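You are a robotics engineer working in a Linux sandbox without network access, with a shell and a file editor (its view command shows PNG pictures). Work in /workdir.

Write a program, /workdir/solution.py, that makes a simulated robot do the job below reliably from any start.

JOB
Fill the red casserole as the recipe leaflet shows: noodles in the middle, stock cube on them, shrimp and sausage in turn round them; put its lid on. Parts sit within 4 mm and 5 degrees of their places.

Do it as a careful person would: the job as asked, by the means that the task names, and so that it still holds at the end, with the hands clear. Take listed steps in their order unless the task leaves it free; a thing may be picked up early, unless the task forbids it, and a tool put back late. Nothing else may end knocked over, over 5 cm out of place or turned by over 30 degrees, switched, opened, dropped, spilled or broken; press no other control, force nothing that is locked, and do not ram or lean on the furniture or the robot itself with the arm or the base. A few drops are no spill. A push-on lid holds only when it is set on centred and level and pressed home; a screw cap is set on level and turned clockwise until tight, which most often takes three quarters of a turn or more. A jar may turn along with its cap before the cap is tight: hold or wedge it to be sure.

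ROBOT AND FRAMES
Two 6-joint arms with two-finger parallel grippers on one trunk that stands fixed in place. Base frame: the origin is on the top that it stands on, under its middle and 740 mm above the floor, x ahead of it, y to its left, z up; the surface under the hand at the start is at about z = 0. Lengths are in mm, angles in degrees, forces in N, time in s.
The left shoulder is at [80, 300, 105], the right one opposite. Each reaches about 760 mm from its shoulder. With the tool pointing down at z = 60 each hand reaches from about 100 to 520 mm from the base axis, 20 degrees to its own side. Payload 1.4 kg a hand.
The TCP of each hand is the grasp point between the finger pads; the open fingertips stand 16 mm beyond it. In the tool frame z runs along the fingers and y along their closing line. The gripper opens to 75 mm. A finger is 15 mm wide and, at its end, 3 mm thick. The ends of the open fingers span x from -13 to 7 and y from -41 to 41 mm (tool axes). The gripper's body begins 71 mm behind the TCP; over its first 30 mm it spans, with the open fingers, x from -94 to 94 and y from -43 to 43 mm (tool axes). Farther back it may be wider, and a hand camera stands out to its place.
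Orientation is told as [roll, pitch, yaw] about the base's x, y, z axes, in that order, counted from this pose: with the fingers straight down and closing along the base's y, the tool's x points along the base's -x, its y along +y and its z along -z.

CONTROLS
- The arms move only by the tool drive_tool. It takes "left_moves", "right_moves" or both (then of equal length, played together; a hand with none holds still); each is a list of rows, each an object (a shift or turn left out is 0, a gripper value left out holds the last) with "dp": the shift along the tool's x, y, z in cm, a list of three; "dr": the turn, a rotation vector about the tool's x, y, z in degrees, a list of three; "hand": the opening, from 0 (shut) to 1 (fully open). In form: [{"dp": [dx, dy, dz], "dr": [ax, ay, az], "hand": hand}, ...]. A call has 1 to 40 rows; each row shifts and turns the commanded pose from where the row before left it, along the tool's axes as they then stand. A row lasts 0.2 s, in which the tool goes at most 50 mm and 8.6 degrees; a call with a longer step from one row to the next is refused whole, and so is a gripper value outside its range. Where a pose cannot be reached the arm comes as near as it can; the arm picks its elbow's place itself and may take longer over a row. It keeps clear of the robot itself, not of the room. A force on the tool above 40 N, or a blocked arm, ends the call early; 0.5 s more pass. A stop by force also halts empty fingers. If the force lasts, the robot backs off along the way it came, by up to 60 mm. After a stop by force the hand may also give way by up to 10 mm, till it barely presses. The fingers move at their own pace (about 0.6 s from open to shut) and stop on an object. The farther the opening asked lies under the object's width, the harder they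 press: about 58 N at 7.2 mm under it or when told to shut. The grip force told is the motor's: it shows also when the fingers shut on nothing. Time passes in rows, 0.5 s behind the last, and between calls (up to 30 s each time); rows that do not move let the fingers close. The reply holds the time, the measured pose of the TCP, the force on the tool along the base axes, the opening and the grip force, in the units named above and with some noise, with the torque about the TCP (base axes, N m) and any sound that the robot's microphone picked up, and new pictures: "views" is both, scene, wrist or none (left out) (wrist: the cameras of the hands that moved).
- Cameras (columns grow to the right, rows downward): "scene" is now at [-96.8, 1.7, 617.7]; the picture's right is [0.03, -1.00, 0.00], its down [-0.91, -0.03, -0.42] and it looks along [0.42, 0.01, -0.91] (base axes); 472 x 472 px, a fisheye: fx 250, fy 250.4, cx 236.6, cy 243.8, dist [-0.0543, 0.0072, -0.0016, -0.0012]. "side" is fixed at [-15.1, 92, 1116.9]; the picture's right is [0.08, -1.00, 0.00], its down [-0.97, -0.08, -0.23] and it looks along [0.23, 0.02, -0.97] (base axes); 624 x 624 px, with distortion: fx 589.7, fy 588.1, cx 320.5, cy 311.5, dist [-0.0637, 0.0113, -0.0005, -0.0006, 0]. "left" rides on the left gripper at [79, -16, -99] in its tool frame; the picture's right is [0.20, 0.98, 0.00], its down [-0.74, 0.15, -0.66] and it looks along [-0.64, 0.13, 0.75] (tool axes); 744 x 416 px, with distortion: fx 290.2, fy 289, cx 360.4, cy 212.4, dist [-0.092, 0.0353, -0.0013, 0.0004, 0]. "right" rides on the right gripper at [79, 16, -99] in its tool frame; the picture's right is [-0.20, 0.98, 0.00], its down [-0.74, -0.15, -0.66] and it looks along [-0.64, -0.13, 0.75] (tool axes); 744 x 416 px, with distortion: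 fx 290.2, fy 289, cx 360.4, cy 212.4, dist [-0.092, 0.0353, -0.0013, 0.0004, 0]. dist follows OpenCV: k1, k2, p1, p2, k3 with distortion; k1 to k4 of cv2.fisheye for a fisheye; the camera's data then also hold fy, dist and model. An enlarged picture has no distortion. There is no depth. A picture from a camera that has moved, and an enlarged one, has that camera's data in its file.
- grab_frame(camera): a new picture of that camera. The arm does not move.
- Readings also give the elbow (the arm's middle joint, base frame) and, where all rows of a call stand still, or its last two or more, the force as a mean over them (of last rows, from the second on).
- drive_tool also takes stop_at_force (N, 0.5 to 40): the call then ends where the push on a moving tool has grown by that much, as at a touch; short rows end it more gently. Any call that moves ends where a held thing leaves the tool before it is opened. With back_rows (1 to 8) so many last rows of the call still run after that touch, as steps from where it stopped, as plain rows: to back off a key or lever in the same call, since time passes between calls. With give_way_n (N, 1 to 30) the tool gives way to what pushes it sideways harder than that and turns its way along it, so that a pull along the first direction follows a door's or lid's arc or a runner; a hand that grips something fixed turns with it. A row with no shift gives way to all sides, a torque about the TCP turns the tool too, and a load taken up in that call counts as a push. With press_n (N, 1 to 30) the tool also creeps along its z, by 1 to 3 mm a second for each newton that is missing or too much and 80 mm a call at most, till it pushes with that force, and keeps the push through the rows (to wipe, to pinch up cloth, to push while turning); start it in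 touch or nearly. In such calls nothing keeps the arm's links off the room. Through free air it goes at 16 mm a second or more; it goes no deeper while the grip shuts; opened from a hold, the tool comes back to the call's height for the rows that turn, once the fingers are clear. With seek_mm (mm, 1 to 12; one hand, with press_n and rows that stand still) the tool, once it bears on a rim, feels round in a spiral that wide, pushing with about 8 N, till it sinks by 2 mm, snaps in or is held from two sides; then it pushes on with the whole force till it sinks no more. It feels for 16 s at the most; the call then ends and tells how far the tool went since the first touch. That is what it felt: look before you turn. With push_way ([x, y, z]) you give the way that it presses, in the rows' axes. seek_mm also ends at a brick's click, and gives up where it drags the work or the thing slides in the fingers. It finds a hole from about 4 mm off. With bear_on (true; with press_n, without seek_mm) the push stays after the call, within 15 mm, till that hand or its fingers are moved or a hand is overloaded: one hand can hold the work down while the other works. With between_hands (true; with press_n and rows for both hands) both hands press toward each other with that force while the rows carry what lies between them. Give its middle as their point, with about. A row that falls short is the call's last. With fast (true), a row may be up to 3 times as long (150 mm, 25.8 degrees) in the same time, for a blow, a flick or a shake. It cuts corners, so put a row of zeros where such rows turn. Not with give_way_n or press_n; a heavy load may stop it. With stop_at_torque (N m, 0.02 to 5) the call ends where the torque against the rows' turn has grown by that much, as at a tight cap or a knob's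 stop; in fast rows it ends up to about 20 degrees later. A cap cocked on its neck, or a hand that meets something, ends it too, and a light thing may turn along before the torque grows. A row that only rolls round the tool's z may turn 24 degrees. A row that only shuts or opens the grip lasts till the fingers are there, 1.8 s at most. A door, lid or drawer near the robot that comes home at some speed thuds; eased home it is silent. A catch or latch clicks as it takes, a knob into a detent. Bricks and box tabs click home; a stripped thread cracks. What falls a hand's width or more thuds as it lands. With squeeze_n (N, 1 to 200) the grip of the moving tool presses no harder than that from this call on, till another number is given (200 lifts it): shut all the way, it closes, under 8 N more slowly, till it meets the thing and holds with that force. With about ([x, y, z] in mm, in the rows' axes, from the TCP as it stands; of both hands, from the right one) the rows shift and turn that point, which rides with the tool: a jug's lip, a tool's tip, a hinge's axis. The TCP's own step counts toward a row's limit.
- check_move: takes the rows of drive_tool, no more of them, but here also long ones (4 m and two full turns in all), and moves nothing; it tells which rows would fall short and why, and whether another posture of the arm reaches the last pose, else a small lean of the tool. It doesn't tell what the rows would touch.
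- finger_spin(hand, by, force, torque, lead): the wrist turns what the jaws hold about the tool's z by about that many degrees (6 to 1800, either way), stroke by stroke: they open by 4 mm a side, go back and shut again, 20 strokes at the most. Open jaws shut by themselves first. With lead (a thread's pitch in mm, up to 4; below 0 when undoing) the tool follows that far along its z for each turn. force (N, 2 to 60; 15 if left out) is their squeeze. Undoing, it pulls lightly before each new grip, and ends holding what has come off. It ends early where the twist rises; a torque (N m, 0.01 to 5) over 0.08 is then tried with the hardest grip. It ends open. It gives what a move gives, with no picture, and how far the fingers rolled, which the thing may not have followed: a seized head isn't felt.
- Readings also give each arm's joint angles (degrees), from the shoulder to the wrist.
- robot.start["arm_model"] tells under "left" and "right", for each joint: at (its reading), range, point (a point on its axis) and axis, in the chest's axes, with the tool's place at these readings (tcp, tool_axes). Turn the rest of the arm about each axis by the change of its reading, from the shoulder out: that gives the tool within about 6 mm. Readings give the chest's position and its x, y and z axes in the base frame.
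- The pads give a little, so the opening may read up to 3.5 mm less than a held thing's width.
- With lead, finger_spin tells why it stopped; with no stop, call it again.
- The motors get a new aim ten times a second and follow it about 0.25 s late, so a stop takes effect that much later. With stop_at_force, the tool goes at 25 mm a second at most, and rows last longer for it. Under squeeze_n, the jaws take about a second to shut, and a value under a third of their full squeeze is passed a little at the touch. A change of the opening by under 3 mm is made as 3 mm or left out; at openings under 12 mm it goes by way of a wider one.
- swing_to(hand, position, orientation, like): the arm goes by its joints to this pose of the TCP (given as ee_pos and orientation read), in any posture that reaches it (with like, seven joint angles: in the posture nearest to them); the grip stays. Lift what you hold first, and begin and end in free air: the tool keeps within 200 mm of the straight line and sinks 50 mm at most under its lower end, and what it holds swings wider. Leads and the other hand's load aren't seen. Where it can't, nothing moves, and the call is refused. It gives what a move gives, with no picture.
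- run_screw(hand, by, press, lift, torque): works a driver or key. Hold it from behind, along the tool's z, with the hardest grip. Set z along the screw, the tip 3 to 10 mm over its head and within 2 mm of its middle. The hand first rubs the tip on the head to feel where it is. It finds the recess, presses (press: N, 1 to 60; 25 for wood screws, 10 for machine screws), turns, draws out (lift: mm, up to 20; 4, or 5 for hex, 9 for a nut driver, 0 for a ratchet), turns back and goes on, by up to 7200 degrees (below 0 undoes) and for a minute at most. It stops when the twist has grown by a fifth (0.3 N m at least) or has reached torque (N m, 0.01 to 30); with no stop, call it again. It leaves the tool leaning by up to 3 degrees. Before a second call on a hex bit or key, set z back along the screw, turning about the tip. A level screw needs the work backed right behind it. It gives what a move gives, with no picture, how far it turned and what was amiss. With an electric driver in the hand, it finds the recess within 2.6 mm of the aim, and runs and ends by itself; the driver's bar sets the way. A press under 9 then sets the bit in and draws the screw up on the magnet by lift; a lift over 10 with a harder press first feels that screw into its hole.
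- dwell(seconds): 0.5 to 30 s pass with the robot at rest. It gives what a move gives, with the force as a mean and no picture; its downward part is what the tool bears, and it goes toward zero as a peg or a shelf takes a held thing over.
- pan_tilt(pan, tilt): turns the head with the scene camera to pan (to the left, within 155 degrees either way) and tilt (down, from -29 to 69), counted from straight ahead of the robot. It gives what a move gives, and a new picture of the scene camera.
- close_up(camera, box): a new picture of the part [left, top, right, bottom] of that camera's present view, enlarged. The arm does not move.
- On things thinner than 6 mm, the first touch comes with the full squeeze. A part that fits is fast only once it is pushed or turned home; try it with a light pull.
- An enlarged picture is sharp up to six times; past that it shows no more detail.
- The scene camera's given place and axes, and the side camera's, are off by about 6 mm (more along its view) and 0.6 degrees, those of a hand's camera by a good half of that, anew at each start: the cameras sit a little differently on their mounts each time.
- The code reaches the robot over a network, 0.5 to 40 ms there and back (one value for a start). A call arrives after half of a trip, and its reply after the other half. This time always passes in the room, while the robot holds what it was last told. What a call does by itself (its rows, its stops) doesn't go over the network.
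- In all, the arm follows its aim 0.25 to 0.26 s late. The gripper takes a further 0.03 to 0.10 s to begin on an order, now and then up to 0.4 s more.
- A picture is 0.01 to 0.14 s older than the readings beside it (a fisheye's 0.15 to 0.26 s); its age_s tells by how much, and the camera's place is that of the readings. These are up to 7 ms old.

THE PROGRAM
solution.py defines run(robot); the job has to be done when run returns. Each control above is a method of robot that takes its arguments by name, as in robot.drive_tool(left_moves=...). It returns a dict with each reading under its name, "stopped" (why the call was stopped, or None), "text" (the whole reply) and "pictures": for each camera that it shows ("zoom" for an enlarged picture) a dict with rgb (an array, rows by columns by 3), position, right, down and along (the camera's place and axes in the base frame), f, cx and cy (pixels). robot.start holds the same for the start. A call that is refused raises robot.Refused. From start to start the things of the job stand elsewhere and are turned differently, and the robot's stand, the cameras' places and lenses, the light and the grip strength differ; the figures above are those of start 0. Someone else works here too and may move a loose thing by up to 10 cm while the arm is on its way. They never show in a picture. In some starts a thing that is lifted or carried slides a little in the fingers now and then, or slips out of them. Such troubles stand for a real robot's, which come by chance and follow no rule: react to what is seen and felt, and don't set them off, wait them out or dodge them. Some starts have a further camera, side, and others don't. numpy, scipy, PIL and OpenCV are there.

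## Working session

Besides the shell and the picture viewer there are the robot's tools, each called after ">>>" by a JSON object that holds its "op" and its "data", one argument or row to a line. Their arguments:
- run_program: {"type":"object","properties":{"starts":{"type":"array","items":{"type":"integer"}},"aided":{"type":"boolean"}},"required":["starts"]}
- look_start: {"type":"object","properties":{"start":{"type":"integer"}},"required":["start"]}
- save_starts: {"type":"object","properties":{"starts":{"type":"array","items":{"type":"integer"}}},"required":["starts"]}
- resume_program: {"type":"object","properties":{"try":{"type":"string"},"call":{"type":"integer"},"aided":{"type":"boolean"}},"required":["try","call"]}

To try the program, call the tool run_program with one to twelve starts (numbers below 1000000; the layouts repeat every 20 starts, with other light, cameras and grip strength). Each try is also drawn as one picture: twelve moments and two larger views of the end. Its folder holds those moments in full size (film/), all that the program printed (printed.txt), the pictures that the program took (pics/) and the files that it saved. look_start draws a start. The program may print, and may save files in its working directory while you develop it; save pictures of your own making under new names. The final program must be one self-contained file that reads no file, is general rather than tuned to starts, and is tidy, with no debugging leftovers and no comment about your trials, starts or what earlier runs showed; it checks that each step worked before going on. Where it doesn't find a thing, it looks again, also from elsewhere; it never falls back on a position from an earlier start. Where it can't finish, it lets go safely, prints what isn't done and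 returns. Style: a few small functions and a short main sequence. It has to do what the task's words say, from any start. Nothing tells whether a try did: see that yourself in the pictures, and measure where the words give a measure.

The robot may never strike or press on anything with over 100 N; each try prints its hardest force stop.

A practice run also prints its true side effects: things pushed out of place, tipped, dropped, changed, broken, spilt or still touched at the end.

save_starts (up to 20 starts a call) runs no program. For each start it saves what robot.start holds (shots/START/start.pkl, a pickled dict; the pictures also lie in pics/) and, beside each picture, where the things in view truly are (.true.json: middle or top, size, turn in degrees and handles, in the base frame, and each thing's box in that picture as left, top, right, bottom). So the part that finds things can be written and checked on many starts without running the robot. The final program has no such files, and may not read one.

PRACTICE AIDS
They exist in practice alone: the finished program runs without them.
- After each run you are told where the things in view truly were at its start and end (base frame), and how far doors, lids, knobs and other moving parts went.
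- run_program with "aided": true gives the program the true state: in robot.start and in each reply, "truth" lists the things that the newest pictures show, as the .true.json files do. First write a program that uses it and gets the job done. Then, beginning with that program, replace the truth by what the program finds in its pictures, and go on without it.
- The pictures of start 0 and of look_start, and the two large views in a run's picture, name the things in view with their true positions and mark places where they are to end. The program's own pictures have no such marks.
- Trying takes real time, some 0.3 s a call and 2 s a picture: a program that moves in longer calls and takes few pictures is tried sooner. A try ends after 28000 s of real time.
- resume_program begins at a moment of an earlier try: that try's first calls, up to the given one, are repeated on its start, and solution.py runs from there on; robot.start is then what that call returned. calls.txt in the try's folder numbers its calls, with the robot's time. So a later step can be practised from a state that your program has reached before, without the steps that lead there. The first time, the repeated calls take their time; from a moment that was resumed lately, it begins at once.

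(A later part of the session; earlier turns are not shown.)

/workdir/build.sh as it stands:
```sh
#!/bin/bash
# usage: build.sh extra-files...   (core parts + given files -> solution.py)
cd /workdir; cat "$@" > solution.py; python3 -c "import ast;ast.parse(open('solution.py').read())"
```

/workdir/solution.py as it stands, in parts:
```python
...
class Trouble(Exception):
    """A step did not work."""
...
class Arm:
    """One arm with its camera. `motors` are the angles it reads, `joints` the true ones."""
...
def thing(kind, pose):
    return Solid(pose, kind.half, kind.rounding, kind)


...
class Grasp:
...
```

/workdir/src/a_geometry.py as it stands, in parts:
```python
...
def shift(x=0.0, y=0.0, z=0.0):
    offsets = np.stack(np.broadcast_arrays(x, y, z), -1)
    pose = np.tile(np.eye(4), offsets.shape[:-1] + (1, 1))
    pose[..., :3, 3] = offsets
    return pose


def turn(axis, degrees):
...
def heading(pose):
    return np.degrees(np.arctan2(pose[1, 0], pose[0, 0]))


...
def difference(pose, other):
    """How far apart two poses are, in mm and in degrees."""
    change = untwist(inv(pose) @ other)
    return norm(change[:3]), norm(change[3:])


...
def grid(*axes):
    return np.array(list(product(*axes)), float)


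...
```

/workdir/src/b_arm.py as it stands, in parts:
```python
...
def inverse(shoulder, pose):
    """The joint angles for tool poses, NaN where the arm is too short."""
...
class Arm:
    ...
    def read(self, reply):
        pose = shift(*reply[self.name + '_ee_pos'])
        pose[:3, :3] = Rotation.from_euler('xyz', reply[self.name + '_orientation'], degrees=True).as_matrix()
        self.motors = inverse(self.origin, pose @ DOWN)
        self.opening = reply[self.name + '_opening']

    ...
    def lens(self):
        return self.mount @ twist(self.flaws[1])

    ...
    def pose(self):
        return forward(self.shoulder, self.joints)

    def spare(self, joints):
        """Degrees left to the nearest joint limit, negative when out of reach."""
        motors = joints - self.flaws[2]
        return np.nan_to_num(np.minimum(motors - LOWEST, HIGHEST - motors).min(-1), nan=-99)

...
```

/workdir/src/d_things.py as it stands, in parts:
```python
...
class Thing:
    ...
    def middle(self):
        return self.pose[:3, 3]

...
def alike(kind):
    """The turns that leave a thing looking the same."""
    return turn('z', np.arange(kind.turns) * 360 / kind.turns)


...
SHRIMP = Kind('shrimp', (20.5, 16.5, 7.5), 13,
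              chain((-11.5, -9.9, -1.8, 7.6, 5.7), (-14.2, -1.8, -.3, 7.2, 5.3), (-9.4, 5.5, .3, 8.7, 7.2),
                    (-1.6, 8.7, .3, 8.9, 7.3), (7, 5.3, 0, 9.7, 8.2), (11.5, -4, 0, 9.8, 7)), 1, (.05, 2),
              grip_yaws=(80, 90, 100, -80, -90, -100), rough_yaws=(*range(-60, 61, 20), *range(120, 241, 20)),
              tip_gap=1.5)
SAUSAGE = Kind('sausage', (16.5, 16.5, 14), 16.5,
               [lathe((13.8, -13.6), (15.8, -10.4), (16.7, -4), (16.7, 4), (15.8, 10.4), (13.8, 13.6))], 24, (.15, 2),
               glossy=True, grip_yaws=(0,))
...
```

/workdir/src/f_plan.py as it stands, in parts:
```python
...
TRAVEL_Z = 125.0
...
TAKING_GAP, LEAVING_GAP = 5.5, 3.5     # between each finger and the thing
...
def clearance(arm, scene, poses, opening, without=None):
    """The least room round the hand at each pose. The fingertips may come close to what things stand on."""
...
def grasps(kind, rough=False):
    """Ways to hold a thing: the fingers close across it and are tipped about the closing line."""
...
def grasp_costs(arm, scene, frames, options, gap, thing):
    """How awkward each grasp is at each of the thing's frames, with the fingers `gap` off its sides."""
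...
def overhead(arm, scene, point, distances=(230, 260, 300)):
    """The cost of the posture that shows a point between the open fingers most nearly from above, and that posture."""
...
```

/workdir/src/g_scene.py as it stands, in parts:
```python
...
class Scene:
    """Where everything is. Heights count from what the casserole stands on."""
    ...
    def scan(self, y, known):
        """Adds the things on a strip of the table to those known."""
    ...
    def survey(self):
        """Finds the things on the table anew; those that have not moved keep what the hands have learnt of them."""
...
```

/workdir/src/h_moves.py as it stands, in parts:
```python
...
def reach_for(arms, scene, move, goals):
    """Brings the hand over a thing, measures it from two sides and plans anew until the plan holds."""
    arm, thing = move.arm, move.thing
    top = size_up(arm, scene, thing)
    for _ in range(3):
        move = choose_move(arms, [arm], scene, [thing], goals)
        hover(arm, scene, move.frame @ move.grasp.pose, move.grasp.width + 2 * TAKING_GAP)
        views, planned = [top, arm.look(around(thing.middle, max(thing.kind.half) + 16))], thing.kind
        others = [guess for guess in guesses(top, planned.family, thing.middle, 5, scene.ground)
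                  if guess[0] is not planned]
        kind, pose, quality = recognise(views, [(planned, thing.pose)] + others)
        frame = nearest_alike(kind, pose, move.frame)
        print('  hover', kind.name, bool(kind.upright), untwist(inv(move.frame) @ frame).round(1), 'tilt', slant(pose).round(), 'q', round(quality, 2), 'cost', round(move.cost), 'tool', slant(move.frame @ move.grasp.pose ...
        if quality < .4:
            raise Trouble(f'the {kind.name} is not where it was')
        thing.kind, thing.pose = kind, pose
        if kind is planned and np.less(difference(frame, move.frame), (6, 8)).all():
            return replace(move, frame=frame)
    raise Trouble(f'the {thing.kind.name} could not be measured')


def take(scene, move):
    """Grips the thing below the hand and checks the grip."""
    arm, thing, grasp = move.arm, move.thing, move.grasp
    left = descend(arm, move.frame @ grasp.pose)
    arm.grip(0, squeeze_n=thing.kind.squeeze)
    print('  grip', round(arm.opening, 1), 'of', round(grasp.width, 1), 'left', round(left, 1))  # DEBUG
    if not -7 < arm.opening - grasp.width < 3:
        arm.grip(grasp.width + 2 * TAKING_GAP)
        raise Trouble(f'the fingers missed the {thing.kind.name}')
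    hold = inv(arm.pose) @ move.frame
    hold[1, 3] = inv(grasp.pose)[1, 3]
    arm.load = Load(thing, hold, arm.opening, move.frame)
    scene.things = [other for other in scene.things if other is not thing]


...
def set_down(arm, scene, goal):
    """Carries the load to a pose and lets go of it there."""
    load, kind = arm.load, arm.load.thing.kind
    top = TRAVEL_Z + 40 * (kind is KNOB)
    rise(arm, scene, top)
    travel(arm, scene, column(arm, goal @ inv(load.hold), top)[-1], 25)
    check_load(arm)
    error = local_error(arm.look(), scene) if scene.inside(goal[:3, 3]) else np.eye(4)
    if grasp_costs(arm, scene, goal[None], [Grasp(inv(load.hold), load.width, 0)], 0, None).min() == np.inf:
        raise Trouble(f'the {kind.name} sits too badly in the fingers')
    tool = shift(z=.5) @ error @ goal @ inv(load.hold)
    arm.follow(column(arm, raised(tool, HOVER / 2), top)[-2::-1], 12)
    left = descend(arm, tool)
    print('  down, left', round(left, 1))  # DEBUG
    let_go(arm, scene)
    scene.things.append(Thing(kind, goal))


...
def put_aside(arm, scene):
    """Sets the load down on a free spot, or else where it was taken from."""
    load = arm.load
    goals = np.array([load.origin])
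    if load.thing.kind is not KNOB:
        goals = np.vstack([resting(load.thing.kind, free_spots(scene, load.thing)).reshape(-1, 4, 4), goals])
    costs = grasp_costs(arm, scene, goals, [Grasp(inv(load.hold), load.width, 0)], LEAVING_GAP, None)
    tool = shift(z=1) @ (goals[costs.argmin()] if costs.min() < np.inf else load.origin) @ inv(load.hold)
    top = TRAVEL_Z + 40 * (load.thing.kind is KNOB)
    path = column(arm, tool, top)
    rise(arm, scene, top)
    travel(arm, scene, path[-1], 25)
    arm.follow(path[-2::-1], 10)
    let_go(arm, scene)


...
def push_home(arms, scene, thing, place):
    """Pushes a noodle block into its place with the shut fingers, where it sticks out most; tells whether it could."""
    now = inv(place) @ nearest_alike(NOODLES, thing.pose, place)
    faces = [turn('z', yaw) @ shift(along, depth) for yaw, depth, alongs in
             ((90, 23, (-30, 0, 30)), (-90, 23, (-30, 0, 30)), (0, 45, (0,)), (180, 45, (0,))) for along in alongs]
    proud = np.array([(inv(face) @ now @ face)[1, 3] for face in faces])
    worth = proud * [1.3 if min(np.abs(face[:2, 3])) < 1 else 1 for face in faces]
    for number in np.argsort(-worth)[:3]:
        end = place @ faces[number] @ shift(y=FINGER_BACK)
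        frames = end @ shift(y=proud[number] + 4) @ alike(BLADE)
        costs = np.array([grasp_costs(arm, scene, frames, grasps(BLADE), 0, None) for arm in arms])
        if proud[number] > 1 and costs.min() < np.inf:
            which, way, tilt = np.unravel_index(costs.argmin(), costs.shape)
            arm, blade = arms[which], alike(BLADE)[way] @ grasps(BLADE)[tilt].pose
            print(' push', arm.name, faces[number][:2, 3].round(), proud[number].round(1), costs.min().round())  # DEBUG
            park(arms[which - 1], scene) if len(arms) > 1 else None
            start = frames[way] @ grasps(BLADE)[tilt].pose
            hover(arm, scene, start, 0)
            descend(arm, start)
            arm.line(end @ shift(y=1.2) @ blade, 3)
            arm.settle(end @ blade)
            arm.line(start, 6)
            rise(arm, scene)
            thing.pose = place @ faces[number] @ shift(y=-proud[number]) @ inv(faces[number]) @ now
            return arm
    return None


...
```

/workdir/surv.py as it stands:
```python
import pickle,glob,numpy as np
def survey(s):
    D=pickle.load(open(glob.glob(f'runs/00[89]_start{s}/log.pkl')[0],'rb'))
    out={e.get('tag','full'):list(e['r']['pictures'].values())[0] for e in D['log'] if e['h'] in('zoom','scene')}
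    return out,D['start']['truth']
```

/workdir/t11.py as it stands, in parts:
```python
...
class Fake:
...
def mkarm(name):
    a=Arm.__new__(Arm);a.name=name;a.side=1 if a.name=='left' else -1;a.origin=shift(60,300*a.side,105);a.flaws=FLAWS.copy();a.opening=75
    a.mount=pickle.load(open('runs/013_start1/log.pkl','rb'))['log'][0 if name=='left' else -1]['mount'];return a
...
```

```bash
cd /workdir && cat > ed.py <<'EOF'
def sub(f,a,b,n=1):
    f='/workdir/src/'+f if '/' not in f else f
    s=open(f).read();assert s.count(a)>=1,(f,a);open(f,'w').write(s.replace(a,b) if n==0 else s.replace(a,b,n))
def between(f,a,b,new):
    f='/workdir/src/'+f if '/' not in f else f
    s=open(f).read();i=s.index(a);j=s.index(b,i) if b else len(s);open(f,'w').write(s[:i]+new+s[j:])
EOF
python3 - <<'EOF'
from ed import *
between('f_plan.py','def overhead','@dataclass(eq=False)\nclass Move','''def overhead(arm, scene, point, distances=(230, 260, 300), bearings=(25, 0)):
    """The cost of the posture that shows a point most nearly from above, and that posture."""
    oblique, spin, distance, bearing = grid(range(-30, 50, 5), range(-90, 91, 30), distances, bearings).T
    swing = np.degrees(np.arctan2(point[1] - arm.origin[1, 3], point[0] - arm.origin[0, 3]))
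    sight = shift(*point) @ turn('z', swing) @ turn('y', 180 - oblique) @ turn('z', spin) @ shift(z=-distance)
    poses = sight @ turn('y', bearing) @ turn('x', 7 * arm.side) @ shift(*-arm.lens[:3, 3])
    joints = inverse(arm.shoulder, poses)
    good = (arm.spare(joints) > 2) & (poses[:, 2, 3] > TRAVEL_Z - 15)
    good[good] = clearance(arm, scene, poses[good], 75) > 12
    costs = np.where(good, np.abs(oblique) + distance / 20 + np.abs(spin) / 15 - bearing / 2 + 12, np.inf)
    return costs.min(), joints[costs.argmin()]


''')
EOF
cat > t16.py <<'EOF'
from t11 import *
arms=[mkarm(n) for n in('left','right')]
for s in (31,39,24,36,33):
    S,T=survey(s);sc=Scene(Fake(S));sc.things=sc.scan(0,[])
    print(s,'board',sc.board[:2,3],heading(sc.board).round())
    for t in sc.things:
        if t.kind.family in(SAUSAGE,SHRIMP):
            m=min(T,key=lambda x:norm(x['centre'][:2]-t.middle[:2]))
            c=[(grasp_costs(a,sc,t.pose@alike(t.kind),grasps(t.kind),TAKING_GAP,t)).min().round() for a in arms]
            if min(c)>10 or m['tilt']>5: print('  ',t.kind.name,bool(t.kind.upright),t.middle,heading(t.pose).round(),'| truth',m['centre'],m['yaw'],m['tilt'],c,[(x['name'][:9],np.round(x['centre'])) for x in T if x is not m and norm(np.array(x['centre'][:2])-m['centre'][:2])<60])
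EOF
python3 t16.py | sed 's/np.float64//g'; python3 t11.py 23
```

```text
31 board [ 378. -134.] 0.0
   sausage True [ 260.7 -258.4   16.5] -3.0 | truth [255.0, -265.0, 19.0] -86.0 69 [(2.0), (1.0)] []
   shrimp False [213.7 -48.1  12. ] 109.0 | truth [212.0, -54.0, 11.0] 118.0 22 [(5.0), (5.0)] []
39 board [260. -88.] 0.0
   sausage True [ 147.9 -213.3   16.5] 164.0 | truth [141.0, -213.0, 17.0] 174.0 90 [(47.0), (11.0)] []
   sausage True [ 220.  -212.9   16.5] 7.0 | truth [213.0, -214.0, 19.0] -11.0 71 [(1.0), (1.0)] []
24 board [ 378. -184.] 0.0
   shrimp False [ 213.4 -180.    12. ] 9.0 | truth [213.0, -189.0, 12.0] -2.0 20 [(27.0), (26.0)] []
   shrimp False [ 216.  -102.3   12. ] 112.0 | truth [214.0, -110.0, 12.0] 120.0 26 [(7.0), (7.0)] []
   shrimp False [ 597.3 -201.2    7.6] -109.0 | truth [597.0, -211.0, 7.0] -117.0 0 [(inf), (296.0)] []
36 board [378. -90.] 0.0
   sausage False [ 214.6 -178.5   14. ] -5.0 | truth [212.0, -179.0, 18.0] 70.0 28 [(1.0), (1.0)] []
   shrimp False [224.4 -11.5  12.1] 157.0 | truth [220.0, -12.0, 14.0] 163.0 31 [(26.0), (26.0)] []
   sausage True [ 532.5 -204.3   16.5] 34.0 | truth [528.0, -204.0, 18.0] 42.0 37 [(inf), (1.0)] []
33 board [326. -44.] 0.0
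23 noR6 noR19 shR18 shL33 shR40>0 shR21 shR53>0 shR21 saR11 saR11 saR12 saR21 stR14 lidl4 t12
```

```bash
cd /workdir && ls runs/016_start1/pics | head -8; head -12 runs/016_start1/calls.txt; df -h /workdir | tail -1; du -sh runs; ls *.py src; grep -n "class Spy" -A25 x_aided.py; python3 -c "
import cv2;print(cv2.imread('runs/016_start1/pics/'+sorted(__import__('os').listdir('runs/016_start1/pics'))[11]).shape)"
```

```text
000_left.json
000_left.png
000_right.json
000_right.png
000_scene.json
000_scene.png
000_side.json
000_side.png
1 3.4 s drive_tool
2 6.7 s drive_tool
3 10.8 s drive_tool
4 10.8 s close_up
5 14.4 s drive_tool
6 14.4 s close_up
7 16.9 s drive_tool
8 16.9 s close_up
9 20.9 s drive_tool
10 20.9 s close_up
11 23.4 s drive_tool
12 23.4 s close_up
/dev/vda        252G  2.4G   79G   3% /
885M	runs
cam.py
col.py
ed.py
exrings.py
fitm.py
kin.py
lag.py
leaf.py
lg.py
lib0.py
lib1.py
lib2.py
mont.py
ring.py
solution.py
stair.py
surv.py
t1.py
t10.py
t11.py
t12.py
t13.py
t14.py
t15.py
t16.py
t2.py
t3.py
t4.py
t5.py
t6.py
t7.py
t8.py
t9.py
t_cal.py
t_cal2.py
t_cal3.py
t_fine.py
t_k.py
t_plan.py
t_probe.py
t_probe2.py
t_probe3.py
tr.py
x_aided.py
x_cal.py
x_fine.py

src:
a_geometry.py
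b_arm.py
c_casserole.py
d_things.py
e_sight.py
f_plan.py
g_scene.py
h_moves.py
i_main.py
13:class Spy:
14-    def __init__(s,robot): s.r=robot;s.start=robot.start;s.truth=None
15-    def __getattr__(s,n):
16-        def f(**k):
17-            r=getattr(s.r,n)(**k)
18-            if n=='close_up': s.truth=r.get('truth')
19-            return r
20-        return f
21-def shot(arm,tag,points=None,kind=None):
22-    v=arm.look(points)
23-    LOG.append(dict(arm=arm.name,tag=tag,kind=kind and kind.name,v=v.__dict__|dict(rgb=v.rgb.astype(np.uint8)),tool=arm.pose,truth=arm.robot.truth,opening=arm.opening,at=None if points is None else points.mean(0)))
24-    return v
25-def round_(p,r): return p+grid((-r,r),(-r,r),(-r/3,r/3))
26-def tru(arm,kind,p):
27-    T=[t for t in arm.robot.truth if KN.get(t['name']) is kind]
28-    if not T: return None
29-    t=min(T,key=lambda t:norm(t['centre']-p));P=shift(*t['centre'])@turn('z',t['yaw']);return P,t['tilt']
30-def run(robot):
31-    np.set_printoptions(precision=1,suppress=True,linewidth=170)
32-    robot=Spy(robot);arms=[Arm(robot,n) for n in('left','right')];sc=Scene(robot.start['truth']);pot0=sc.pot
33-    for a in arms: a.follow([np.array([0,-25,80,80,0,0.]),np.array([30*a.side,-25,80,80,0,0.])])
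34-    try:
35-      for a in arms: calibrate(a,sc);park(a,sc)
36-      free=list(sc.things)
37-      for n,(kind,g) in enumerate(RECIPE):
38-        if n==1: g=shift(x=-9)@g
(417, 744, 3)
```

```bash
cd /workdir && python3 - <<'EOF'
from ed import *
sub('h_moves.py','''        if kind is planned and np.less(difference(frame, move.frame), (6, 8)).all():
            return replace(move, frame=frame)
    raise Trouble(f'the {thing.kind.name} could not be measured')''','''        if kind is planned and np.less(difference(frame, move.frame), (6, 8)).all():
            if grasp_costs(arm, scene, frame[None], [move.grasp], TAKING_GAP, thing).min() < TOUCHING:
                return replace(move, frame=frame)
    raise Trouble(f'the fingers have no room beside the {thing.kind.name}')''')
sub('h_moves.py',"    if not -7 < arm.opening - grasp.width < 3:","    if not 2 * min(thing.kind.half[:2]) - 7 < arm.opening < grasp.width + 3:")
sub('h_moves.py',"[Grasp(inv(load.hold), load.width, 0)], 0, None).min() == np.inf:","[Grasp(inv(load.hold), load.width)], 0, None).min() > TOUCHING:")
sub('h_moves.py',"[Grasp(inv(load.hold), load.width, 0)], LEAVING_GAP, None)","[Grasp(inv(load.hold), load.width)], LEAVING_GAP, None)")
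sub('h_moves.py',"if costs.min() < np.inf else load.origin","if costs.min() < TOUCHING else load.origin")
sub('h_moves.py',"if proud[number] > 1 and costs.min() < np.inf:","if proud[number] > 1 and costs.min() < TOUCHING:")
EOF
cat > src/z_debug.py <<'EOF'


# ---------------------------------------------------------------- DEBUG harness
import builtins, pickle, sys, time, traceback
np.set_printoptions(precision=1, suppress=True, linewidth=200)
LOG, STATE = [], dict(n=0, clock=0, scene=None, truth=None)
def print(*a):
    builtins.print(f"[{STATE['n']} {STATE['clock']:.0f}]", *a)
class Spy:
    def __init__(s, robot): s.r = robot; s.start = robot.start; s.Refused = robot.Refused
    def __getattr__(s, name):
        def f(**k):
            STATE['n'] += 1
            r = getattr(s.r, name)(**k)
            STATE['clock'] = r.get('clock', STATE['clock'])
            if name == 'close_up': STATE['truth'] = r.get('truth')
            return r
        return f
def _log(view, **more):
    sc = STATE['scene']; names = [f.name for f in traceback.extract_stack()[-6:-2]]
    kd = lambda k: (k.name, bool(k.upright))
    LOG.append(dict(n=STATE['n'], by=names, pose=view.pose, focal=view.focal, centre=view.centre, truth=STATE['truth'], pot=getattr(sc, 'pot', None),
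                    board=getattr(sc, 'board', None), lid=getattr(sc, 'lid', None), things=[(kd(t.kind), t.pose) for t in sc.things], **more))
    return view
_look, _slook, _run = Arm.look, Scene.look, run
def look(self, points=None):
    v = _look(self, points)
    return _log(v, arm=self.name, tool=self.pose, opening=self.opening, at=None if points is None else points.mean(0), motors=self.motors, flaws=self.flaws.copy(), mount=self.mount,
                load=self.load and ((self.load.thing.kind.name, bool(self.load.thing.kind.upright)), self.load.hold))
def slook(self, points=None):
    STATE['scene'] = self
    return _log(_slook(self, points), arm=None)
Arm.look, Scene.look = look, slook
def run(robot):
    try:
        _run(Spy(robot))
    except Exception:
        builtins.print(traceback.format_exc())
    print('cpu', round(time.process_time()), 'pot', STATE['scene'].pot[:3, 3], heading(STATE['scene'].pot))
    pickle.dump(LOG, open('log.pkl', 'wb'))
EOF
cat > b.sh <<'EOF'
#!/bin/bash
cd /workdir; ./build.sh src/[a-i]_*.py src/z_debug.py && python3 -m pyflakes solution.py 2>/dev/null | grep -v "redefinition\|multiple"; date
EOF
chmod +x b.sh; ./b.sh
```

```text
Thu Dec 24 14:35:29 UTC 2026
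```

>>> {"op": "run_program", "data": {
  "starts": [1,2],
  "aided": true
}}

```text
start 1: the program ran to its end; ended at 1166 s after 699 calls; force stops 0; side effects: none; picture: runs/017_start1/film.png
truly, at the start (base frame, mm): red casserole middle [262.0, 102.0, 34.0], turned -92.0 degrees; boiled shrimp middle [123.0, -67.0, 16.0], turned -131.0 degrees; smoked sausage chunk middle [114.0, -202.0, 23.0], turned -20.0 degrees; boiled shrimp middle [150.0, -149.0, 16.0], turned 8.0 degrees; smoked sausage chunk middle [210.0, -220.0, 23.0], turned -42.0 degrees; boiled shrimp middle [214.0, -86.0, 16.0], turned 88.0 degrees; smoked sausage chunk middle [442.0, -235.0, 14.0], turned 156.0 degrees; boiled shrimp middle [210.0, -147.0, 16.0], turned -95.0 degrees; smoked sausage chunk middle [308.0, -213.0, 23.0], turned -177.0 degrees; half noodle block middle [293.0, -116.0, 21.0], turned -5.0 degrees; half noodle block middle [375.0, -118.0, 21.0], turned 1.0 degrees; stock cube middle [482.0, -177.0, 10.0], turned 177.0 degrees; casserole lid middle [307.0, 358.0, 29.0], turned -92.0 degrees; three-armed spreader middle [369.0, -335.0, 14.0], turned -90.0 degrees; green pepper square middle [277.0, -304.0, 11.0], turned -90.0 degrees; steel skewer middle [383.0, -457.0, 70.0], turned -90.0 degrees
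truly, at the end (base frame, mm): red casserole middle [262.0, 102.0, 34.0], turned -92.0 degrees; boiled shrimp middle [289.0, 22.0, 12.0], turned -180.0 degrees; smoked sausage chunk middle [114.0, -202.0, 23.0], turned -20.0 degrees; boiled shrimp middle [340.0, 126.0, 12.0], turned -91.0 degrees; smoked sausage chunk middle [293.0, 172.0, 19.0], turned 80.0 degrees; boiled shrimp middle [236.0, 180.0, 12.0], turned 1.0 degrees; smoked sausage chunk middle [190.0, 134.0, 19.0], turned 106.0 degrees; boiled shrimp middle [184.0, 77.0, 12.0], turned 91.0 degrees; smoked sausage chunk middle [332.0, 71.0, 19.0], turned -152.0 degrees; half noodle block middle [260.0, 79.0, 17.0], turned -92.0 degrees; half noodle block middle [264.0, 126.0, 17.0], turned -93.0 degrees; stock cube middle [482.0, -177.0, 10.0], turned 177.0 degrees; casserole lid middle [307.0, 358.0, 29.0], turned -92.0 degrees; sausage round middle [153.0, -304.0, 17.0], turned -99.0 degrees; sausage round middle [215.0, -304.0, 17.0], turned -81.0 degrees; white prep board middle [264.0, -150.0, 5.0], turned -92.0 degrees
 and 1.0 degrees)"] [ 59.1 -19.  120.1  86.7   1.8  12.4] [ 57.4  -4.1 135.   67.1   5.3  11.2]
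[684 1157] Looking again: the right arm was stopped: it fell short
[685 1158] STOP None ["right hand out of reach, approached as far as the arm can: row 1 (row 1: the arm would meet the robot's body; short by 7.0 mm and 1.0 degrees)"] [ 59.  -19.  120.2  86.8   1.8  12.4] [ 57.4  -4.1 135.   67.1   5.3  11.2]
[685 1158] While clearing away: the right arm was stopped: it fell short
[686 1159] STOP None ["right hand out of reach, approached as far as the arm can: row 1 (row 1: the arm would meet the robot's body; short by 8.0 mm and 1.0 degrees)"] [ 59.  -19.  120.2  86.8   1.8  12.4] [ 57.4  -4.1 135.   67.1   5.4  11.3]
[686 1159] While clearing away: the right arm was stopped: it fell short
[687 1160] STOP None ["right hand out of reach, approached as far as the arm can: row 1 (row 1: the arm would meet the robot's body; short by 8.0 mm and 1.0 degrees)"] [ 59.1 -19.  120.2  86.8   1.8  12.5] [ 57.4  -4.1 135.   67.1   5.4  11.3]
[687 1160] While clearing away: the right arm was stopped: it fell short
[696 1164] STOP None ["right hand out of reach, approached as far as the arm can: row 1 (row 1: the arm would meet the robot's body; short by 7.0 mm and 1.0 degrees)"] [ 59.1 -19.  120.2  86.8   1.8  12.5] [ 57.3  -4.1 135.1  67.2   5.4  11.3]
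[696 1164] Looking again: the right arm was stopped: it fell short
[696 1164] Not done: the right arm was stopped: it fell short
[697 1164] STOP None ["right hand out of reach, approached as far as the arm can: row 1 (row 1: the arm would meet the robot's body; short by 8.0 mm and 1.0 degrees)"] [ 59.1 -19.  120.2  86.8   1.8  12.5] [ 57.4  -4.1 135.1  67.2   5.4  11.3]
[697 1164] While clearing away: the right arm was stopped: it fell short
[698 1165] STOP None ["right hand out of reach, approached as far as the arm can: row 1 (row 1: the arm would meet the robot's body; short by 7.0 mm and 1.0 degrees)"] [ 59.1 -19.  120.2  86.8   1.8  12.5] [ 57.4  -4.1 135.1  67.2   5.4  11.3]
[698 1165] While clearing away: the right arm was stopped: it fell short
[699 1166] STOP None ["right hand out of reach, approached as far as the arm can: row 1 (row 1: the arm would meet the robot's body; short by 8.0 mm and 1.0 degrees)"] [ 59.1 -19.  120.2  86.8   1.8  12.5] [ 57.4  -4.1 135.1  67.2   5.4  11.3]
[699 1166] While clearing away: the right arm was stopped: it fell short
[699 1166] cpu 105 pot [256.   98.3   0. ] -91.72963562930208

start 2: the program ran to its end; ended at 255 s after 244 calls; force stops 0; side effects: none; picture: runs/017_start2/film.png
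truly, at the start (base frame, mm): red casserole middle [371.0, 150.0, 34.0], turned -90.0 degrees; boiled shrimp middle [260.0, -5.0, 16.0], turned -146.0 degrees; smoked sausage chunk middle [240.0, -59.0, 23.0], turned -89.0 degrees; boiled shrimp middle [412.0, -147.0, 16.0], turned 133.0 degrees; smoked sausage chunk middle [324.0, -165.0, 23.0], turned -40.0 degrees; boiled shrimp middle [324.0, -31.0, 16.0], turned 90.0 degrees; smoked sausage chunk middle [664.0, -184.0, 14.0], turned -123.0 degrees; boiled shrimp middle [326.0, -106.0, 16.0], turned 170.0 degrees; smoked sausage chunk middle [614.0, -68.0, 14.0], turned 61.0 degrees; half noodle block middle [404.0, -58.0, 21.0], turned -3.0 degrees; half noodle block middle [486.0, -58.0, 21.0], turned 3.0 degrees; stock cube middle [481.0, -189.0, 19.0], turned 160.0 degrees; casserole lid middle [382.0, 401.0, 29.0], turned -89.0 degrees; green pepper square middle [377.0, -316.0, 11.0], turned -81.0 degrees; green pepper square middle [377.0, -254.0, 11.0], turned -90.0 degrees; small wooden board middle [376.0, -285.0, 3.0], turned -90.0 degrees
truly, at the end (base frame, mm): red casserole middle [371.0, 150.0, 34.0], turned -90.0 degrees; boiled shrimp middle [260.0, -5.0, 16.0], turned -146.0 degrees; smoked sausage chunk middle [240.0, -59.0, 23.0], turned -89.0 degrees; boiled shrimp middle [412.0, -147.0, 16.0], turned 133.0 degrees; smoked sausage chunk middle [324.0, -165.0, 23.0], turned -40.0 degrees; boiled shrimp middle [324.0, -31.0, 16.0], turned 90.0 degrees; smoked sausage chunk middle [664.0, -184.0, 14.0], turned -123.0 degrees; boiled shrimp middle [326.0, -106.0, 16.0], turned 170.0 degrees; smoked sausage chunk middle [614.0, -68.0, 14.0], turned 61.0 degrees; half noodle block middle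 [404.0, -58.0, 21.0], turned -3.0 degrees; half noodle block middle [486.0, -58.0, 21.0], turned 3.0 degrees; stock cube middle [481.0, -189.0, 19.0], turned 160.0 degrees; casserole lid middle [382.0, 401.0, 29.0], turned -89.0 degrees; sausage round middle [253.0, -316.0, 17.0], turned -90.0 degrees; skewer stand middle [331.0, -450.0, 78.0], turned -90.0 degrees; green pepper square middle [315.0, -316.0, 11.0], turned -99.0 degrees
] [[20.6, 5.8, -2.5, 0.2, -0.9, 0.0], [-0.3, 2.8, 4.3, -0.3, -0.0, -0.0], [1.6, 0.7, -0.6, 3.1, 2.8, -3.9]]
[49 78] cal right 7 [0.1 0.3] [[24.4, 4.2, -1.4, 0.1, -0.8, 0.0], [-1.7, -2.5, 2.7, -0.3, 0.1, 0.2], [0.4, 0.5, -0.3, 2.5, 0.6, -0.6]]
[62 87] []
[62 87] Looking again: no noodle block is to be seen
[74 98]   ring [ 0.4  0.6  0.4  0.  -0.1 -0.1] 72 [0.4 0.7 0.4 0.2 0.2 1. ] 82
[74 98] []
[74 98] Looking again: no noodle block is to be seen
[87 110]   ring [ 0.1  0.4  0.3  0.  -0.1 -0.1] 74 [0.1 0.5 0.3 0.2 0.2 1. ] 79
[87 110] []
[87 110] Looking again: no noodle block is to be seen
[100 122]   ring [ 0.4  0.7  0.3  0.1 -0.1 -0.1] 72 [0.4 0.7 0.2 0.2 0.2 1. ] 77
[100 122] []
[100 122] Looking again: no noodle block is to be seen
[113 134]   ring [ 0.4  0.4  0.1  0.  -0.1 -0.1] 73 [0.4 0.4 0.1 0.2 0.2 1. ] 80
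[113 134] []
[113 134] Looking again: no noodle block is to be seen
[126 146]   ring [-0.1  0.8  0.1  0.  -0.1 -0.1] 75 [-0.2  0.9  0.   0.2  0.2  1. ] 81
[126 146] []
[126 146] Looking again: no noodle block is to be seen
[139 157]   ring [ 0.6  0.6  0.4  0.1 -0.1 -0.1] 74 [0.6 0.7 0.4 0.2 0.1 1. ] 78
[139 157] []
[139 157] Looking again: no noodle block is to be seen
[152 169]   ring [ 0.1  0.6  0.2  0.  -0.1 -0.1] 74 [0.1 0.7 0.1 0.2 0.2 1. ] 79
[152 169] []
[152 169] Looking again: no noodle block is to be seen
[165 180]   ring [ 0.3  0.7  0.2  0.1 -0.1 -0.1] 73 [0.3 0.8 0.2 0.2 0.2 1. ] 81
[165 180] []
[165 180] Looking again: no noodle block is to be seen
[178 192]   ring [ 0.4  0.6  0.3  0.1 -0.1 -0.1] 74 [0.4 0.6 0.3 0.2 0.2 1. ] 80
[178 192] []
[178 192] Looking again: no noodle block is to be seen
[191 204]   ring [ 0.3  0.8  0.3  0.  -0.1 -0.1] 75 [0.3 0.9 0.2 0.2 0.2 1. ] 79
[191 204] []
[191 204] Looking again: no noodle block is to be seen
[204 215]   ring [ 0.3  0.6  0.4  0.1 -0.1 -0.1] 75 [0.3 0.7 0.4 0.2 0.2 1. ] 80
[204 215] []
[204 215] Looking again: no noodle block is to be seen
[217 227]   ring [ 0.3  0.4  0.2  0.  -0.1 -0.1] 71 [0.3 0.5 0.1 0.2 0.2 1. ] 79
[217 227] []
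[217 227] Looking again: no noodle block is to be seen
[230 239]   ring [ 0.3  0.4  0.2  0.  -0.1 -0.1] 72 [0.3 0.4 0.1 0.2 0.2 1. ] 79
[230 239] []
[230 239] Looking again: no noodle block is to be seen
[243 251]   ring [ 0.6  0.5  0.1  0.  -0.1 -0. ] 74 [0.6 0.6 0.  0.2 0.2 1. ] 79
[243 251] []
[243 251] Looking again: no noodle block is to be seen
[243 251] Not done: no noodle block is to be seen
[244 255] cpu 62 pot [383.7 154.3   0. ] -89.34143218566415
```

```bash
cd /workdir; cut -c1-210 runs/017_start1/printed.txt | head -150
```

```text
[26 38] cal left 10 [0.2 0.5] [[-9.0, -6.3, -2.5, -0.2, -1.3, 0.0], [-0.6, -1.5, 0.3, -0.3, -0.1, 0.0], [0.9, 1.1, -1.2, 0.5, 1.3, 4.0]]
[49 82] cal right 10 [0.1 0.4] [[-18.9, -8.1, 0.8, -0.1, -0.7, -0.0], [-0.9, 1.4, -0.0, 0.2, 0.1, 0.3], [-0.0, 0.2, -0.3, -2.9, -0.6, 2.7]]
[56 90] []
[56 90]  move noodle block [ 286. -119.   21.] right 5 -> [255.  75.  17.] 0.0
[58 96]   size noodle block [ 2.1 -1.1 -0.2] 0.93
[63 106]   hover noodle block False [-0.1  0.3 -0.1 -0.  -0.  -0. ] tilt 0.0 q 0.72 cost 4 tool 12.0
[67 111]   grip 43.4 of 46.0 left 0.6
[70 118]   held [-0.7  3.2 -1.4 -1.4 -0.   0.8] 0.84 43.4
[71 118]   ring [-0.2  0.7  0.1  0.   0.  -0. ] 50 [-0.2  0.7  0.1  0.1  0.  -0. ] 50
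[75 123]   down, left 0.9
[81 131]   ring [ 0.6 -0.3  0.2 -0.1 -0.2 -0. ] 93 [ 0.8 -0.3  0.4 -0.1 -0.4 -0.1] 93
[86 136] [('noo', np.float64(0.54), np.float64(0.78))]
[86 136]  move noodle block [ 371. -123.   21.] right 19 -> [257. 131.  17.] 0.0
[88 141]   size noodle block [ 0.3  0.1 -0.2] 0.93
[93 152]   hover noodle block False [-0.4  0.3 -0.1 -0.  -0.  -0.3] tilt 0.0 q 0.66 cost 16 tool 12.0
[98 158]   grip 43.4 of 46.0 left 0.9
[101 164]   held [-0.2  2.3 -0.5 -1.8 -0.2  0.5] 0.74 43.4
[102 164]   ring [-0.4  0.7  0.   0.  -0.  -0. ] 49 [-0.4  0.7  0.   0.1 -0.  -0.9] 50
[108 173]   down, left 0.5
[114 181]   ring [ 0.9 -0.6  0.2 -0.1 -0.3  0. ] 90 [ 1.1 -0.6  0.4 -0.1 -0.5 -0. ] 90
[114 181] [('noo', np.float64(0.53), np.float64(0.77)), ('noo', np.float64(3.08), np.float64(0.7))]
[114 181]  push left [-23.   0.] 12.3 7.0
[133 213]   ring [-0.2 -0.9  0.4 -0.1 -0.   0.3] 91 [-0.2 -1.   0.4 -0.2 -0.1  0.5] 91
[138 217] [('noo', np.float64(0.55), np.float64(0.61)), ('noo', np.float64(0.4), np.float64(0.6))]
[138 217]  move shrimp [209. -91.  17.] left 18 -> [231. 176.  12.] 0.0
[140 224]   size shrimp [0.8 1.9 0.2] 0.89
[144 230]   hover shrimp False [-0.5  0.1 -1.9 -0.  -0.  -2.7] tilt 0.0 q 0.81 cost 17 tool 0.0
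[148 235]   grip 39.0 of 41.7 left 1.0
[151 242]   held [ 0.6  0.3 -0.2  0.5 -1.3 -1. ] 0.87 39.0
[152 242]   ring [ 0.5 -0.3 -0.1 -0.  -0.  -0.2] 80 [ 0.5 -0.3 -0.1 -0.1 -0.1 -0.2] 80
[157 248]   down, left 0.5
[163 259]   ring [-0.2 -0.7  0.3 -0.1  0.   0.3] 91 [-0.2 -0.7  0.3 -0.1 -0.1  0.5] 90
[163 259] [('noo', np.float64(0.56), np.float64(0.6)), ('noo', np.float64(0.42), np.float64(0.61)), ('shr', np.float64(0.68), np.float64(0.89))]
[163 259]  move shrimp [230. 175.  12.] left 19 -> [231. 176.  12.] 0.0
[165 261]   size shrimp [-1.  -0.6 -0.1] 0.89
[170 272]   hover shrimp False [-0.   0.2 -2.6 -0.  -0.  -0.4] tilt 0.0 q 0.19 cost 19 tool 0.0
[170 272] Looking again: the shrimp is not where it was
[179 287]   ring [-0.6 -0.6  0.3 -0.  -0.1 -0.3] 97 [-0.7 -0.7  0.4 -0.1 -0.   0.5] 96
[179 287] [('noo', np.float64(0.52), np.float64(0.61)), ('noo', np.float64(0.4), np.float64(0.63)), ('shr', np.float64(0.94), np.float64(0.92))]
[179 287]  move shrimp [229. 175.  12.] right 26 -> [231. 176.  12.] 0.0
[182 297]   size shrimp [ 0.4 -0.8 -0.1] 0.92
[188 310]   hover shrimp False [-0.1  0.  -0.  -0.   0.   0. ] tilt 0.0 q 0.24 cost 26 tool 41.0
[188 310] Looking again: the shrimp is not where it was
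[196 324]   ring [-0.7 -0.5  0.  -0.  -0.  -0.1] 90 [-0.7 -0.5  0.1 -0.1 -0.   0.5] 92
[196 324] [('noo', np.float64(0.51), np.float64(0.61)), ('noo', np.float64(0.4), np.float64(0.62)), ('shr', np.float64(0.86), np.float64(0.9))]
[196 324]  move shrimp [230. 175.  12.] left 55 -> [231. 176.  12.] 0.0
[198 329]   size shrimp [-0.1 -0.4 -0.1] 0.88
[202 340]   hover shrimp False [ 0.   0.1 -1.3 -0.  -0.  -0.4] tilt 0.0 q 0.2 cost 56 tool 0.0
[202 340] Looking again: the shrimp is not where it was
[211 354]   ring [-0.7 -0.6  0.2 -0.  -0.1 -0.2] 95 [-0.7 -0.6  0.2 -0.1 -0.   0.5] 95
[211 354] [('noo', np.float64(0.51), np.float64(0.61)), ('noo', np.float64(0.39), np.float64(0.63)), ('shr', np.float64(0.94), np.float64(0.89))]
[211 354]  move shrimp [229. 175.  12.] right 63 -> [231. 176.  12.] 0.0
[215 367]   size shrimp [ 0.8 -0.2 -0.1] 0.93
[221 382]   hover shrimp False [-0.2  0.  -0.1 -0.   0.   0.2] tilt 0.0 q 0.2 cost 63 tool 41.0
[221 382] Looking again: the shrimp is not where it was
[229 395]   ring [-0.6 -0.9  0.3 -0.1  0.   0.4] 90 [-0.6 -0.9  0.3 -0.2 -0.1  0.5] 90
[229 395] [('noo', np.float64(0.56), np.float64(0.61)), ('noo', np.float64(0.43), np.float64(0.62)), ('shr', np.float64(0.75), np.float64(0.92))]
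[229 395]  move shrimp [ 206. -149.   17.] left 18 -> [179.  73.  12.] 0.0
[231 400]   size shrimp [ 0.1 -1.3  0.1] 0.9
[237 414]   hover shrimp False [ 0.2  0.2 -0.3 -0.  -0.  -1.4] tilt 0.0 q 0.86 cost 17 tool 0.0
[242 420]   grip 38.5 of 41.7 left 0.7
[245 430]   held [ 0.4 -0.3 -0.4  0.7 -0.7 -0.9] 0.86 38.5
[246 430]   ring [ 0.4 -0.2  0.4 -0.  -0.1 -0.1] 75 [ 0.4 -0.3  0.4 -0.1 -0.1 -0.1] 75
[250 436]   down, left 0.7
[256 443]   ring [-0.2 -1.1  0.4 -0.1 -0.   0.3] 90 [-0.2 -1.1  0.4 -0.1 -0.1  0.4] 90
[261 447] [('noo', np.float64(0.69), np.float64(0.61)), ('noo', np.float64(0.44), np.float64(0.63)), ('shr', np.float64(0.8), np.float64(0.93)), ('shr', np.float64(0.43), np.float64(0.89))]
[261 447]  move shrimp [ 147. -153.   17.] right 22 -> [333. 123.  12.] 0.0
[264 454]   size shrimp [-3.4 -1.   0.2] 0.88
[269 467]   hover shrimp False [-0.  -0.1  0.5  0.   0.   0.2] tilt 0.0 q 0.82 cost 31 tool 41.0
[273 472]   grip 39.0 of 41.7 left 1.0
[276 479]   held [-0.4  0.5  0.1 -0.7  0.6 -0.1] 0.92 39.0
[277 479]   ring [ 0.4 -0.2  0.2 -0.  -0.  -0. ] 39 [ 0.4 -0.6  0.3  0.  -0.  -0.9] 40
[280 484]   down, left 1.2
[286 494]   ring [ 0.3  0.9  0.3  0.  -0.2  0. ] 95 [ 0.4  0.9  0.5  0.1 -0.4 -0. ] 95
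[291 498] [('noo', np.float64(0.53), np.float64(0.63)), ('noo', np.float64(0.51), np.float64(0.6)), ('shr', np.float64(0.82), np.float64(0.92)), ('shr', np.float64(0.55), np.float64(0.93)), ('shr', np.float64(0
[291 498]  move shrimp [117. -73.  17.] right 40 -> [ 210. -102.   16.] 0.0
[293 506]   size shrimp [0.1 0.7 0.2] 0.89
[297 515]   hover shrimp False [-0.5 -0.1 -2.4  0.   0.  -0.6] tilt 0.0 q 0.8 cost 39 tool 12.0
[301 520]   grip 39.0 of 42.7 left 0.6
[305 533]   held [-0.7  2.  -0.5 -0.2  0.5 -1.1] 0.87 39.0
[309 538]   down, left 0.8
[317 549] [('noo', np.float64(0.53), np.float64(0.63)), ('noo', np.float64(0.51), np.float64(0.6)), ('shr', np.float64(0.82), np.float64(0.92)), ('shr', np.float64(0.55), np.float64(0.93)), ('shr', np.float64(0
[317 549]  move shrimp [ 212. -100.   17.] right 18 -> [281.  21.  12.] 0.0
[320 555]   size shrimp [ 2.4 -1.7  0.1] 0.86
[325 563]   hover shrimp False [ 0.4  0.3 -0.5 -0.  -0.  -1.6] tilt 0.0 q 0.82 cost 18 tool 0.0
[329 568]   grip 38.7 of 41.7 left 0.6
[332 576]   held [ 1.2 -0.5 -0.2 -0.5 -0.3  0. ] 0.86 38.5
[333 576]   ring [ 0.5  0.3 -0.2  0.1 -0.1 -0.1] 75 [ 0.6  0.3 -0.3  0.1 -0.2 -0.4] 80
[343 588]   down, left 0.8
[349 599]   ring [ 1.  -0.4  0.1 -0.1 -0.3 -0. ] 95 [ 1.1 -0.4  0.3 -0.1 -0.5 -0.1] 95
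[349 599] [('noo', np.float64(0.51), np.float64(0.64)), ('noo', np.float64(0.5), np.float64(0.61)), ('shr', np.float64(0.72), np.float64(0.91)), ('shr', np.float64(0.56), np.float64(0.92)), ('shr', np.float64(0
[349 599]  move shrimp [283.  19.  13.] right 32 -> [281.  21.  12.] 0.0
[351 602]   size shrimp [ 0.1 -0.7 -0.1] 0.9
[355 612]   hover shrimp False [ 0.1  0.1 -1.1 -0.  -0.  -1.1] tilt 0.0 q 0.18 cost 37 tool 0.0
[355 612] Looking again: the shrimp is not where it was
[363 626]   ring [-0.5 -0.5  0.4 -0.1 -0.1  0. ] 85 [-0.5 -0.5  0.4 -0.1 -0.1  0.6] 92
[363 626] [('noo', np.float64(0.68), np.float64(0.62)), ('noo', np.float64(0.42), np.float64(0.63)), ('shr', np.float64(0.88), np.float64(0.91)), ('shr', np.float64(0.6), np.float64(0.9)), ('shr', np.float64(0.
[363 626]  move shrimp [284.  19.  13.] left 43 -> [281.  21.  12.] 0.0
[365 629]   size shrimp [ 0.3 -0.6 -0.1] 0.88
[370 642]   hover shrimp False [  0.4   0.5   7.6 -27.7   1.6  -0.5] tilt 28.0 q 0.13 cost 43 tool 41.0
[370 642] Looking again: the shrimp is not where it was
[379 655]   ring [-0.5 -0.6  0.4  0.  -0.1 -0.2] 92 [-0.5 -0.7  0.5 -0.1 -0.   0.5] 92
[379 655] [('noo', np.float64(0.69), np.float64(0.62)), ('noo', np.float64(0.4), np.float64(0.64)), ('shr', np.float64(0.98), np.float64(0.92)), ('shr', np.float64(0.7), np.float64(0.89)), ('shr', np.float64(0.
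[379 655]  move shrimp [284.  19.  12.] right 73 -> [281.  21.  12.] 0.0
[383 666]   size shrimp [-1.2 -1.3 -0. ] 0.88
[387 678]   hover shrimp False [ 0.1  0.1 -1.1 -0.  -0.  -1.2] tilt 0.0 q 0.19 cost 76 tool 0.0
[387 678] Looking again: the shrimp is not where it was
[395 692]   ring [-0.6 -0.6  0.4 -0.1 -0.   0.3] 91 [-0.5 -0.6  0.4 -0.1 -0.1  0.5] 89
[395 692] [('noo', np.float64(0.73), np.float64(0.62)), ('noo', np.float64(0.44), np.float64(0.63)), ('shr', np.float64(0.87), np.float64(0.91)), ('shr', np.float64(0.57), np.float64(0.9)), ('shr', np.float64(0
[395 692]  move sausage [ 208. -225.   23.] right 11 -> [287. 168.  19.] 0.0
[399 705]   size sausage [-2.8  0.  -0. ] 0.98
[405 717]   hover sausage False [-0.1  0.5  0.3  0.   0.   5.5] tilt 0.0 q 0.6 cost 11 tool 34.0
[411 724]   grip 32.5 of 33.4 left 0.7
[414 732]   held [-1.6  0.9 -2.4  0.6  2.2  0. ] 0.84 32.5
[415 732]   ring [-0.1 -3.5  0.1 -0.2  0.  -0. ] 51 [ 0.3 -3.9  0.3 -0.1  0.1 -1.6] 53
[423 741]   down, left 1.5
[429 751]   ring [ 0.1  0.9  0.3  0.  -0.2  0. ] 94 [ 0.2  0.9  0.4  0.1 -0.4 -0. ] 95
[429 751] [('noo', np.float64(0.49), np.float64(0.64)), ('noo', np.float64(0.46), np.float64(0.62)), ('shr', np.float64(0.68), np.float64(0.91)), ('shr', np.float64(0.53), np.float64(0.93)), ('shr', np.float64(
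[429 751]  move sausage [289. 172.  19.] left 14 -> [287. 168.  19.] 0.0
[432 760]   size sausage [-0.6 -0.5  0. ] 0.99
[437 772]   hover sausage False [-0.   0.1 -1.3  0.  -0.   4. ] tilt 0.0 q 0.56 cost 15 tool 0.0
[441 777]   grip 33.0 of 33.4 left 1.1
[444 782]   held [ 0.5  0.3  0.2 -0.  -0.2  0. ] 0.84 33.0
[445 782]   ring [-0.1 -1.1  0.  -0.2 -0.  -0. ] 87 [-0.1 -1.1 -0.  -0.2  0.  -0.1] 87
[448 786]   down, left 0.8
[454 796]   ring [-0.4 -0.9  0.2 -0.1  0.   0.3] 91 [-0.4 -0.9  0.2 -0.1 -0.1  0.5] 90
[459 801] [('noo', np.float64(0.72), np.float64(0.62)), ('noo', np.float64(0.43), np.float64(0.64)), ('shr', np.float64(0.83), np.float64(0.92)), ('shr', np.float64(0.57), np.float64(0.9)), ('shr', np.float64(0
[459 801]  move sausage [ 305. -218.   23.] right 11 -> [326.  67.  19.] 0.0
[461 808]   size sausage [-1.1 -0.6  0. ] 0.99
[465 818]   hover sausage False [-0.1  0.4  0.2  0.   0.   7.3] tilt 0.0 q 0.68 cost 11 tool 34.0
[472 825]   grip 33.0 of 33.4 left 0.4
[475 832]   held [ 0.2  0.5  0.3  0.7 -0.7 -0. ] 0.65 33.0
[476 832]   ring [-0.6  0.6  0.3  0.   0.  -0. ] 51 [-0.7  0.4  0.3  0.   0.  -1.1] 52
[485 841]   down, left 1.1
[491 851]   ring [ 0.9 -0.7 -0.  -0.2 -0.2 -0.3] 92 [ 1.  -0.7  0.2 -0.3 -0.5 -0.4] 95
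[496 855] [('noo', np.float64(0.53), np.float64(0.64)), ('noo', np.float64(0.43), np.float64(0.61)), ('shr', np.float64(0.7), np.float64(0.93)), ('shr', np.float64(0.54), np.float64(0.92)), ('shr', np.float64(0
[496 855]  move sausage [ 435. -239.   14.] right 13 -> [186. 130.  19.] 0.0
[498 861]   size sausage [ 3.2 -0.4  0. ] 0.99
[504 875]   hover sausage False [-0.1  0.4  0.4 -0.   0.   7.4] tilt 0.0 q 0.82 cost 13 tool 0.0
[510 882]   grip 33.0 of 33.4 left 0.9
[513 890]   held [-1.  -0.1 -0.3  0.1 -0.3  0. ] 0.92 33.0
[514 890]   ring [-0.   0.1 -0.3 -0.1 -0.   0.1] 75 [-0.   0.1 -0.3 -0.1 -0.   0.1] 75
[517 896]   down, left 0.9
[523 904]   ring [ 0.8 -0.7 -0.1 -0.2 -0.2 -0.3] 89 [ 0.9 -0.8  0.2 -0.3 -0.5 -0.4] 90
[523 904] [('noo', np.float64(0.54), np.float64(0.73)), ('noo', np.float64(0.42), np.float64(0.64)), ('shr', np.float64(0.69), np.float64(0.93)), ('shr', np.float64(0.5), np.float64(0.92)), ('shr', np.float64(0
[523 904]  move sausage [186. 132.  19.] left 15 -> [186. 130.  19.] 0.0
[526 913]   size sausage [-0.8 -0.9  0.1] 0.98
[531 924]   hover sausage True [  1.8   0.2  -1.6   4.7 -22.2  17.6] tilt 23.0 q 0.5 cost 13 tool 8.0
[536 934]   hover sausage False [-1.4  0.1  1.1 -0.2 22.6  4.8] tilt 0.0 q 0.61 cost 46 tool 6.0
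[541 944]   hover sausage False [  0.3   0.    4.3  -0.5 -10.2   3. ] tilt 10.0 q 0.65 cost 17 tool 14.0
```

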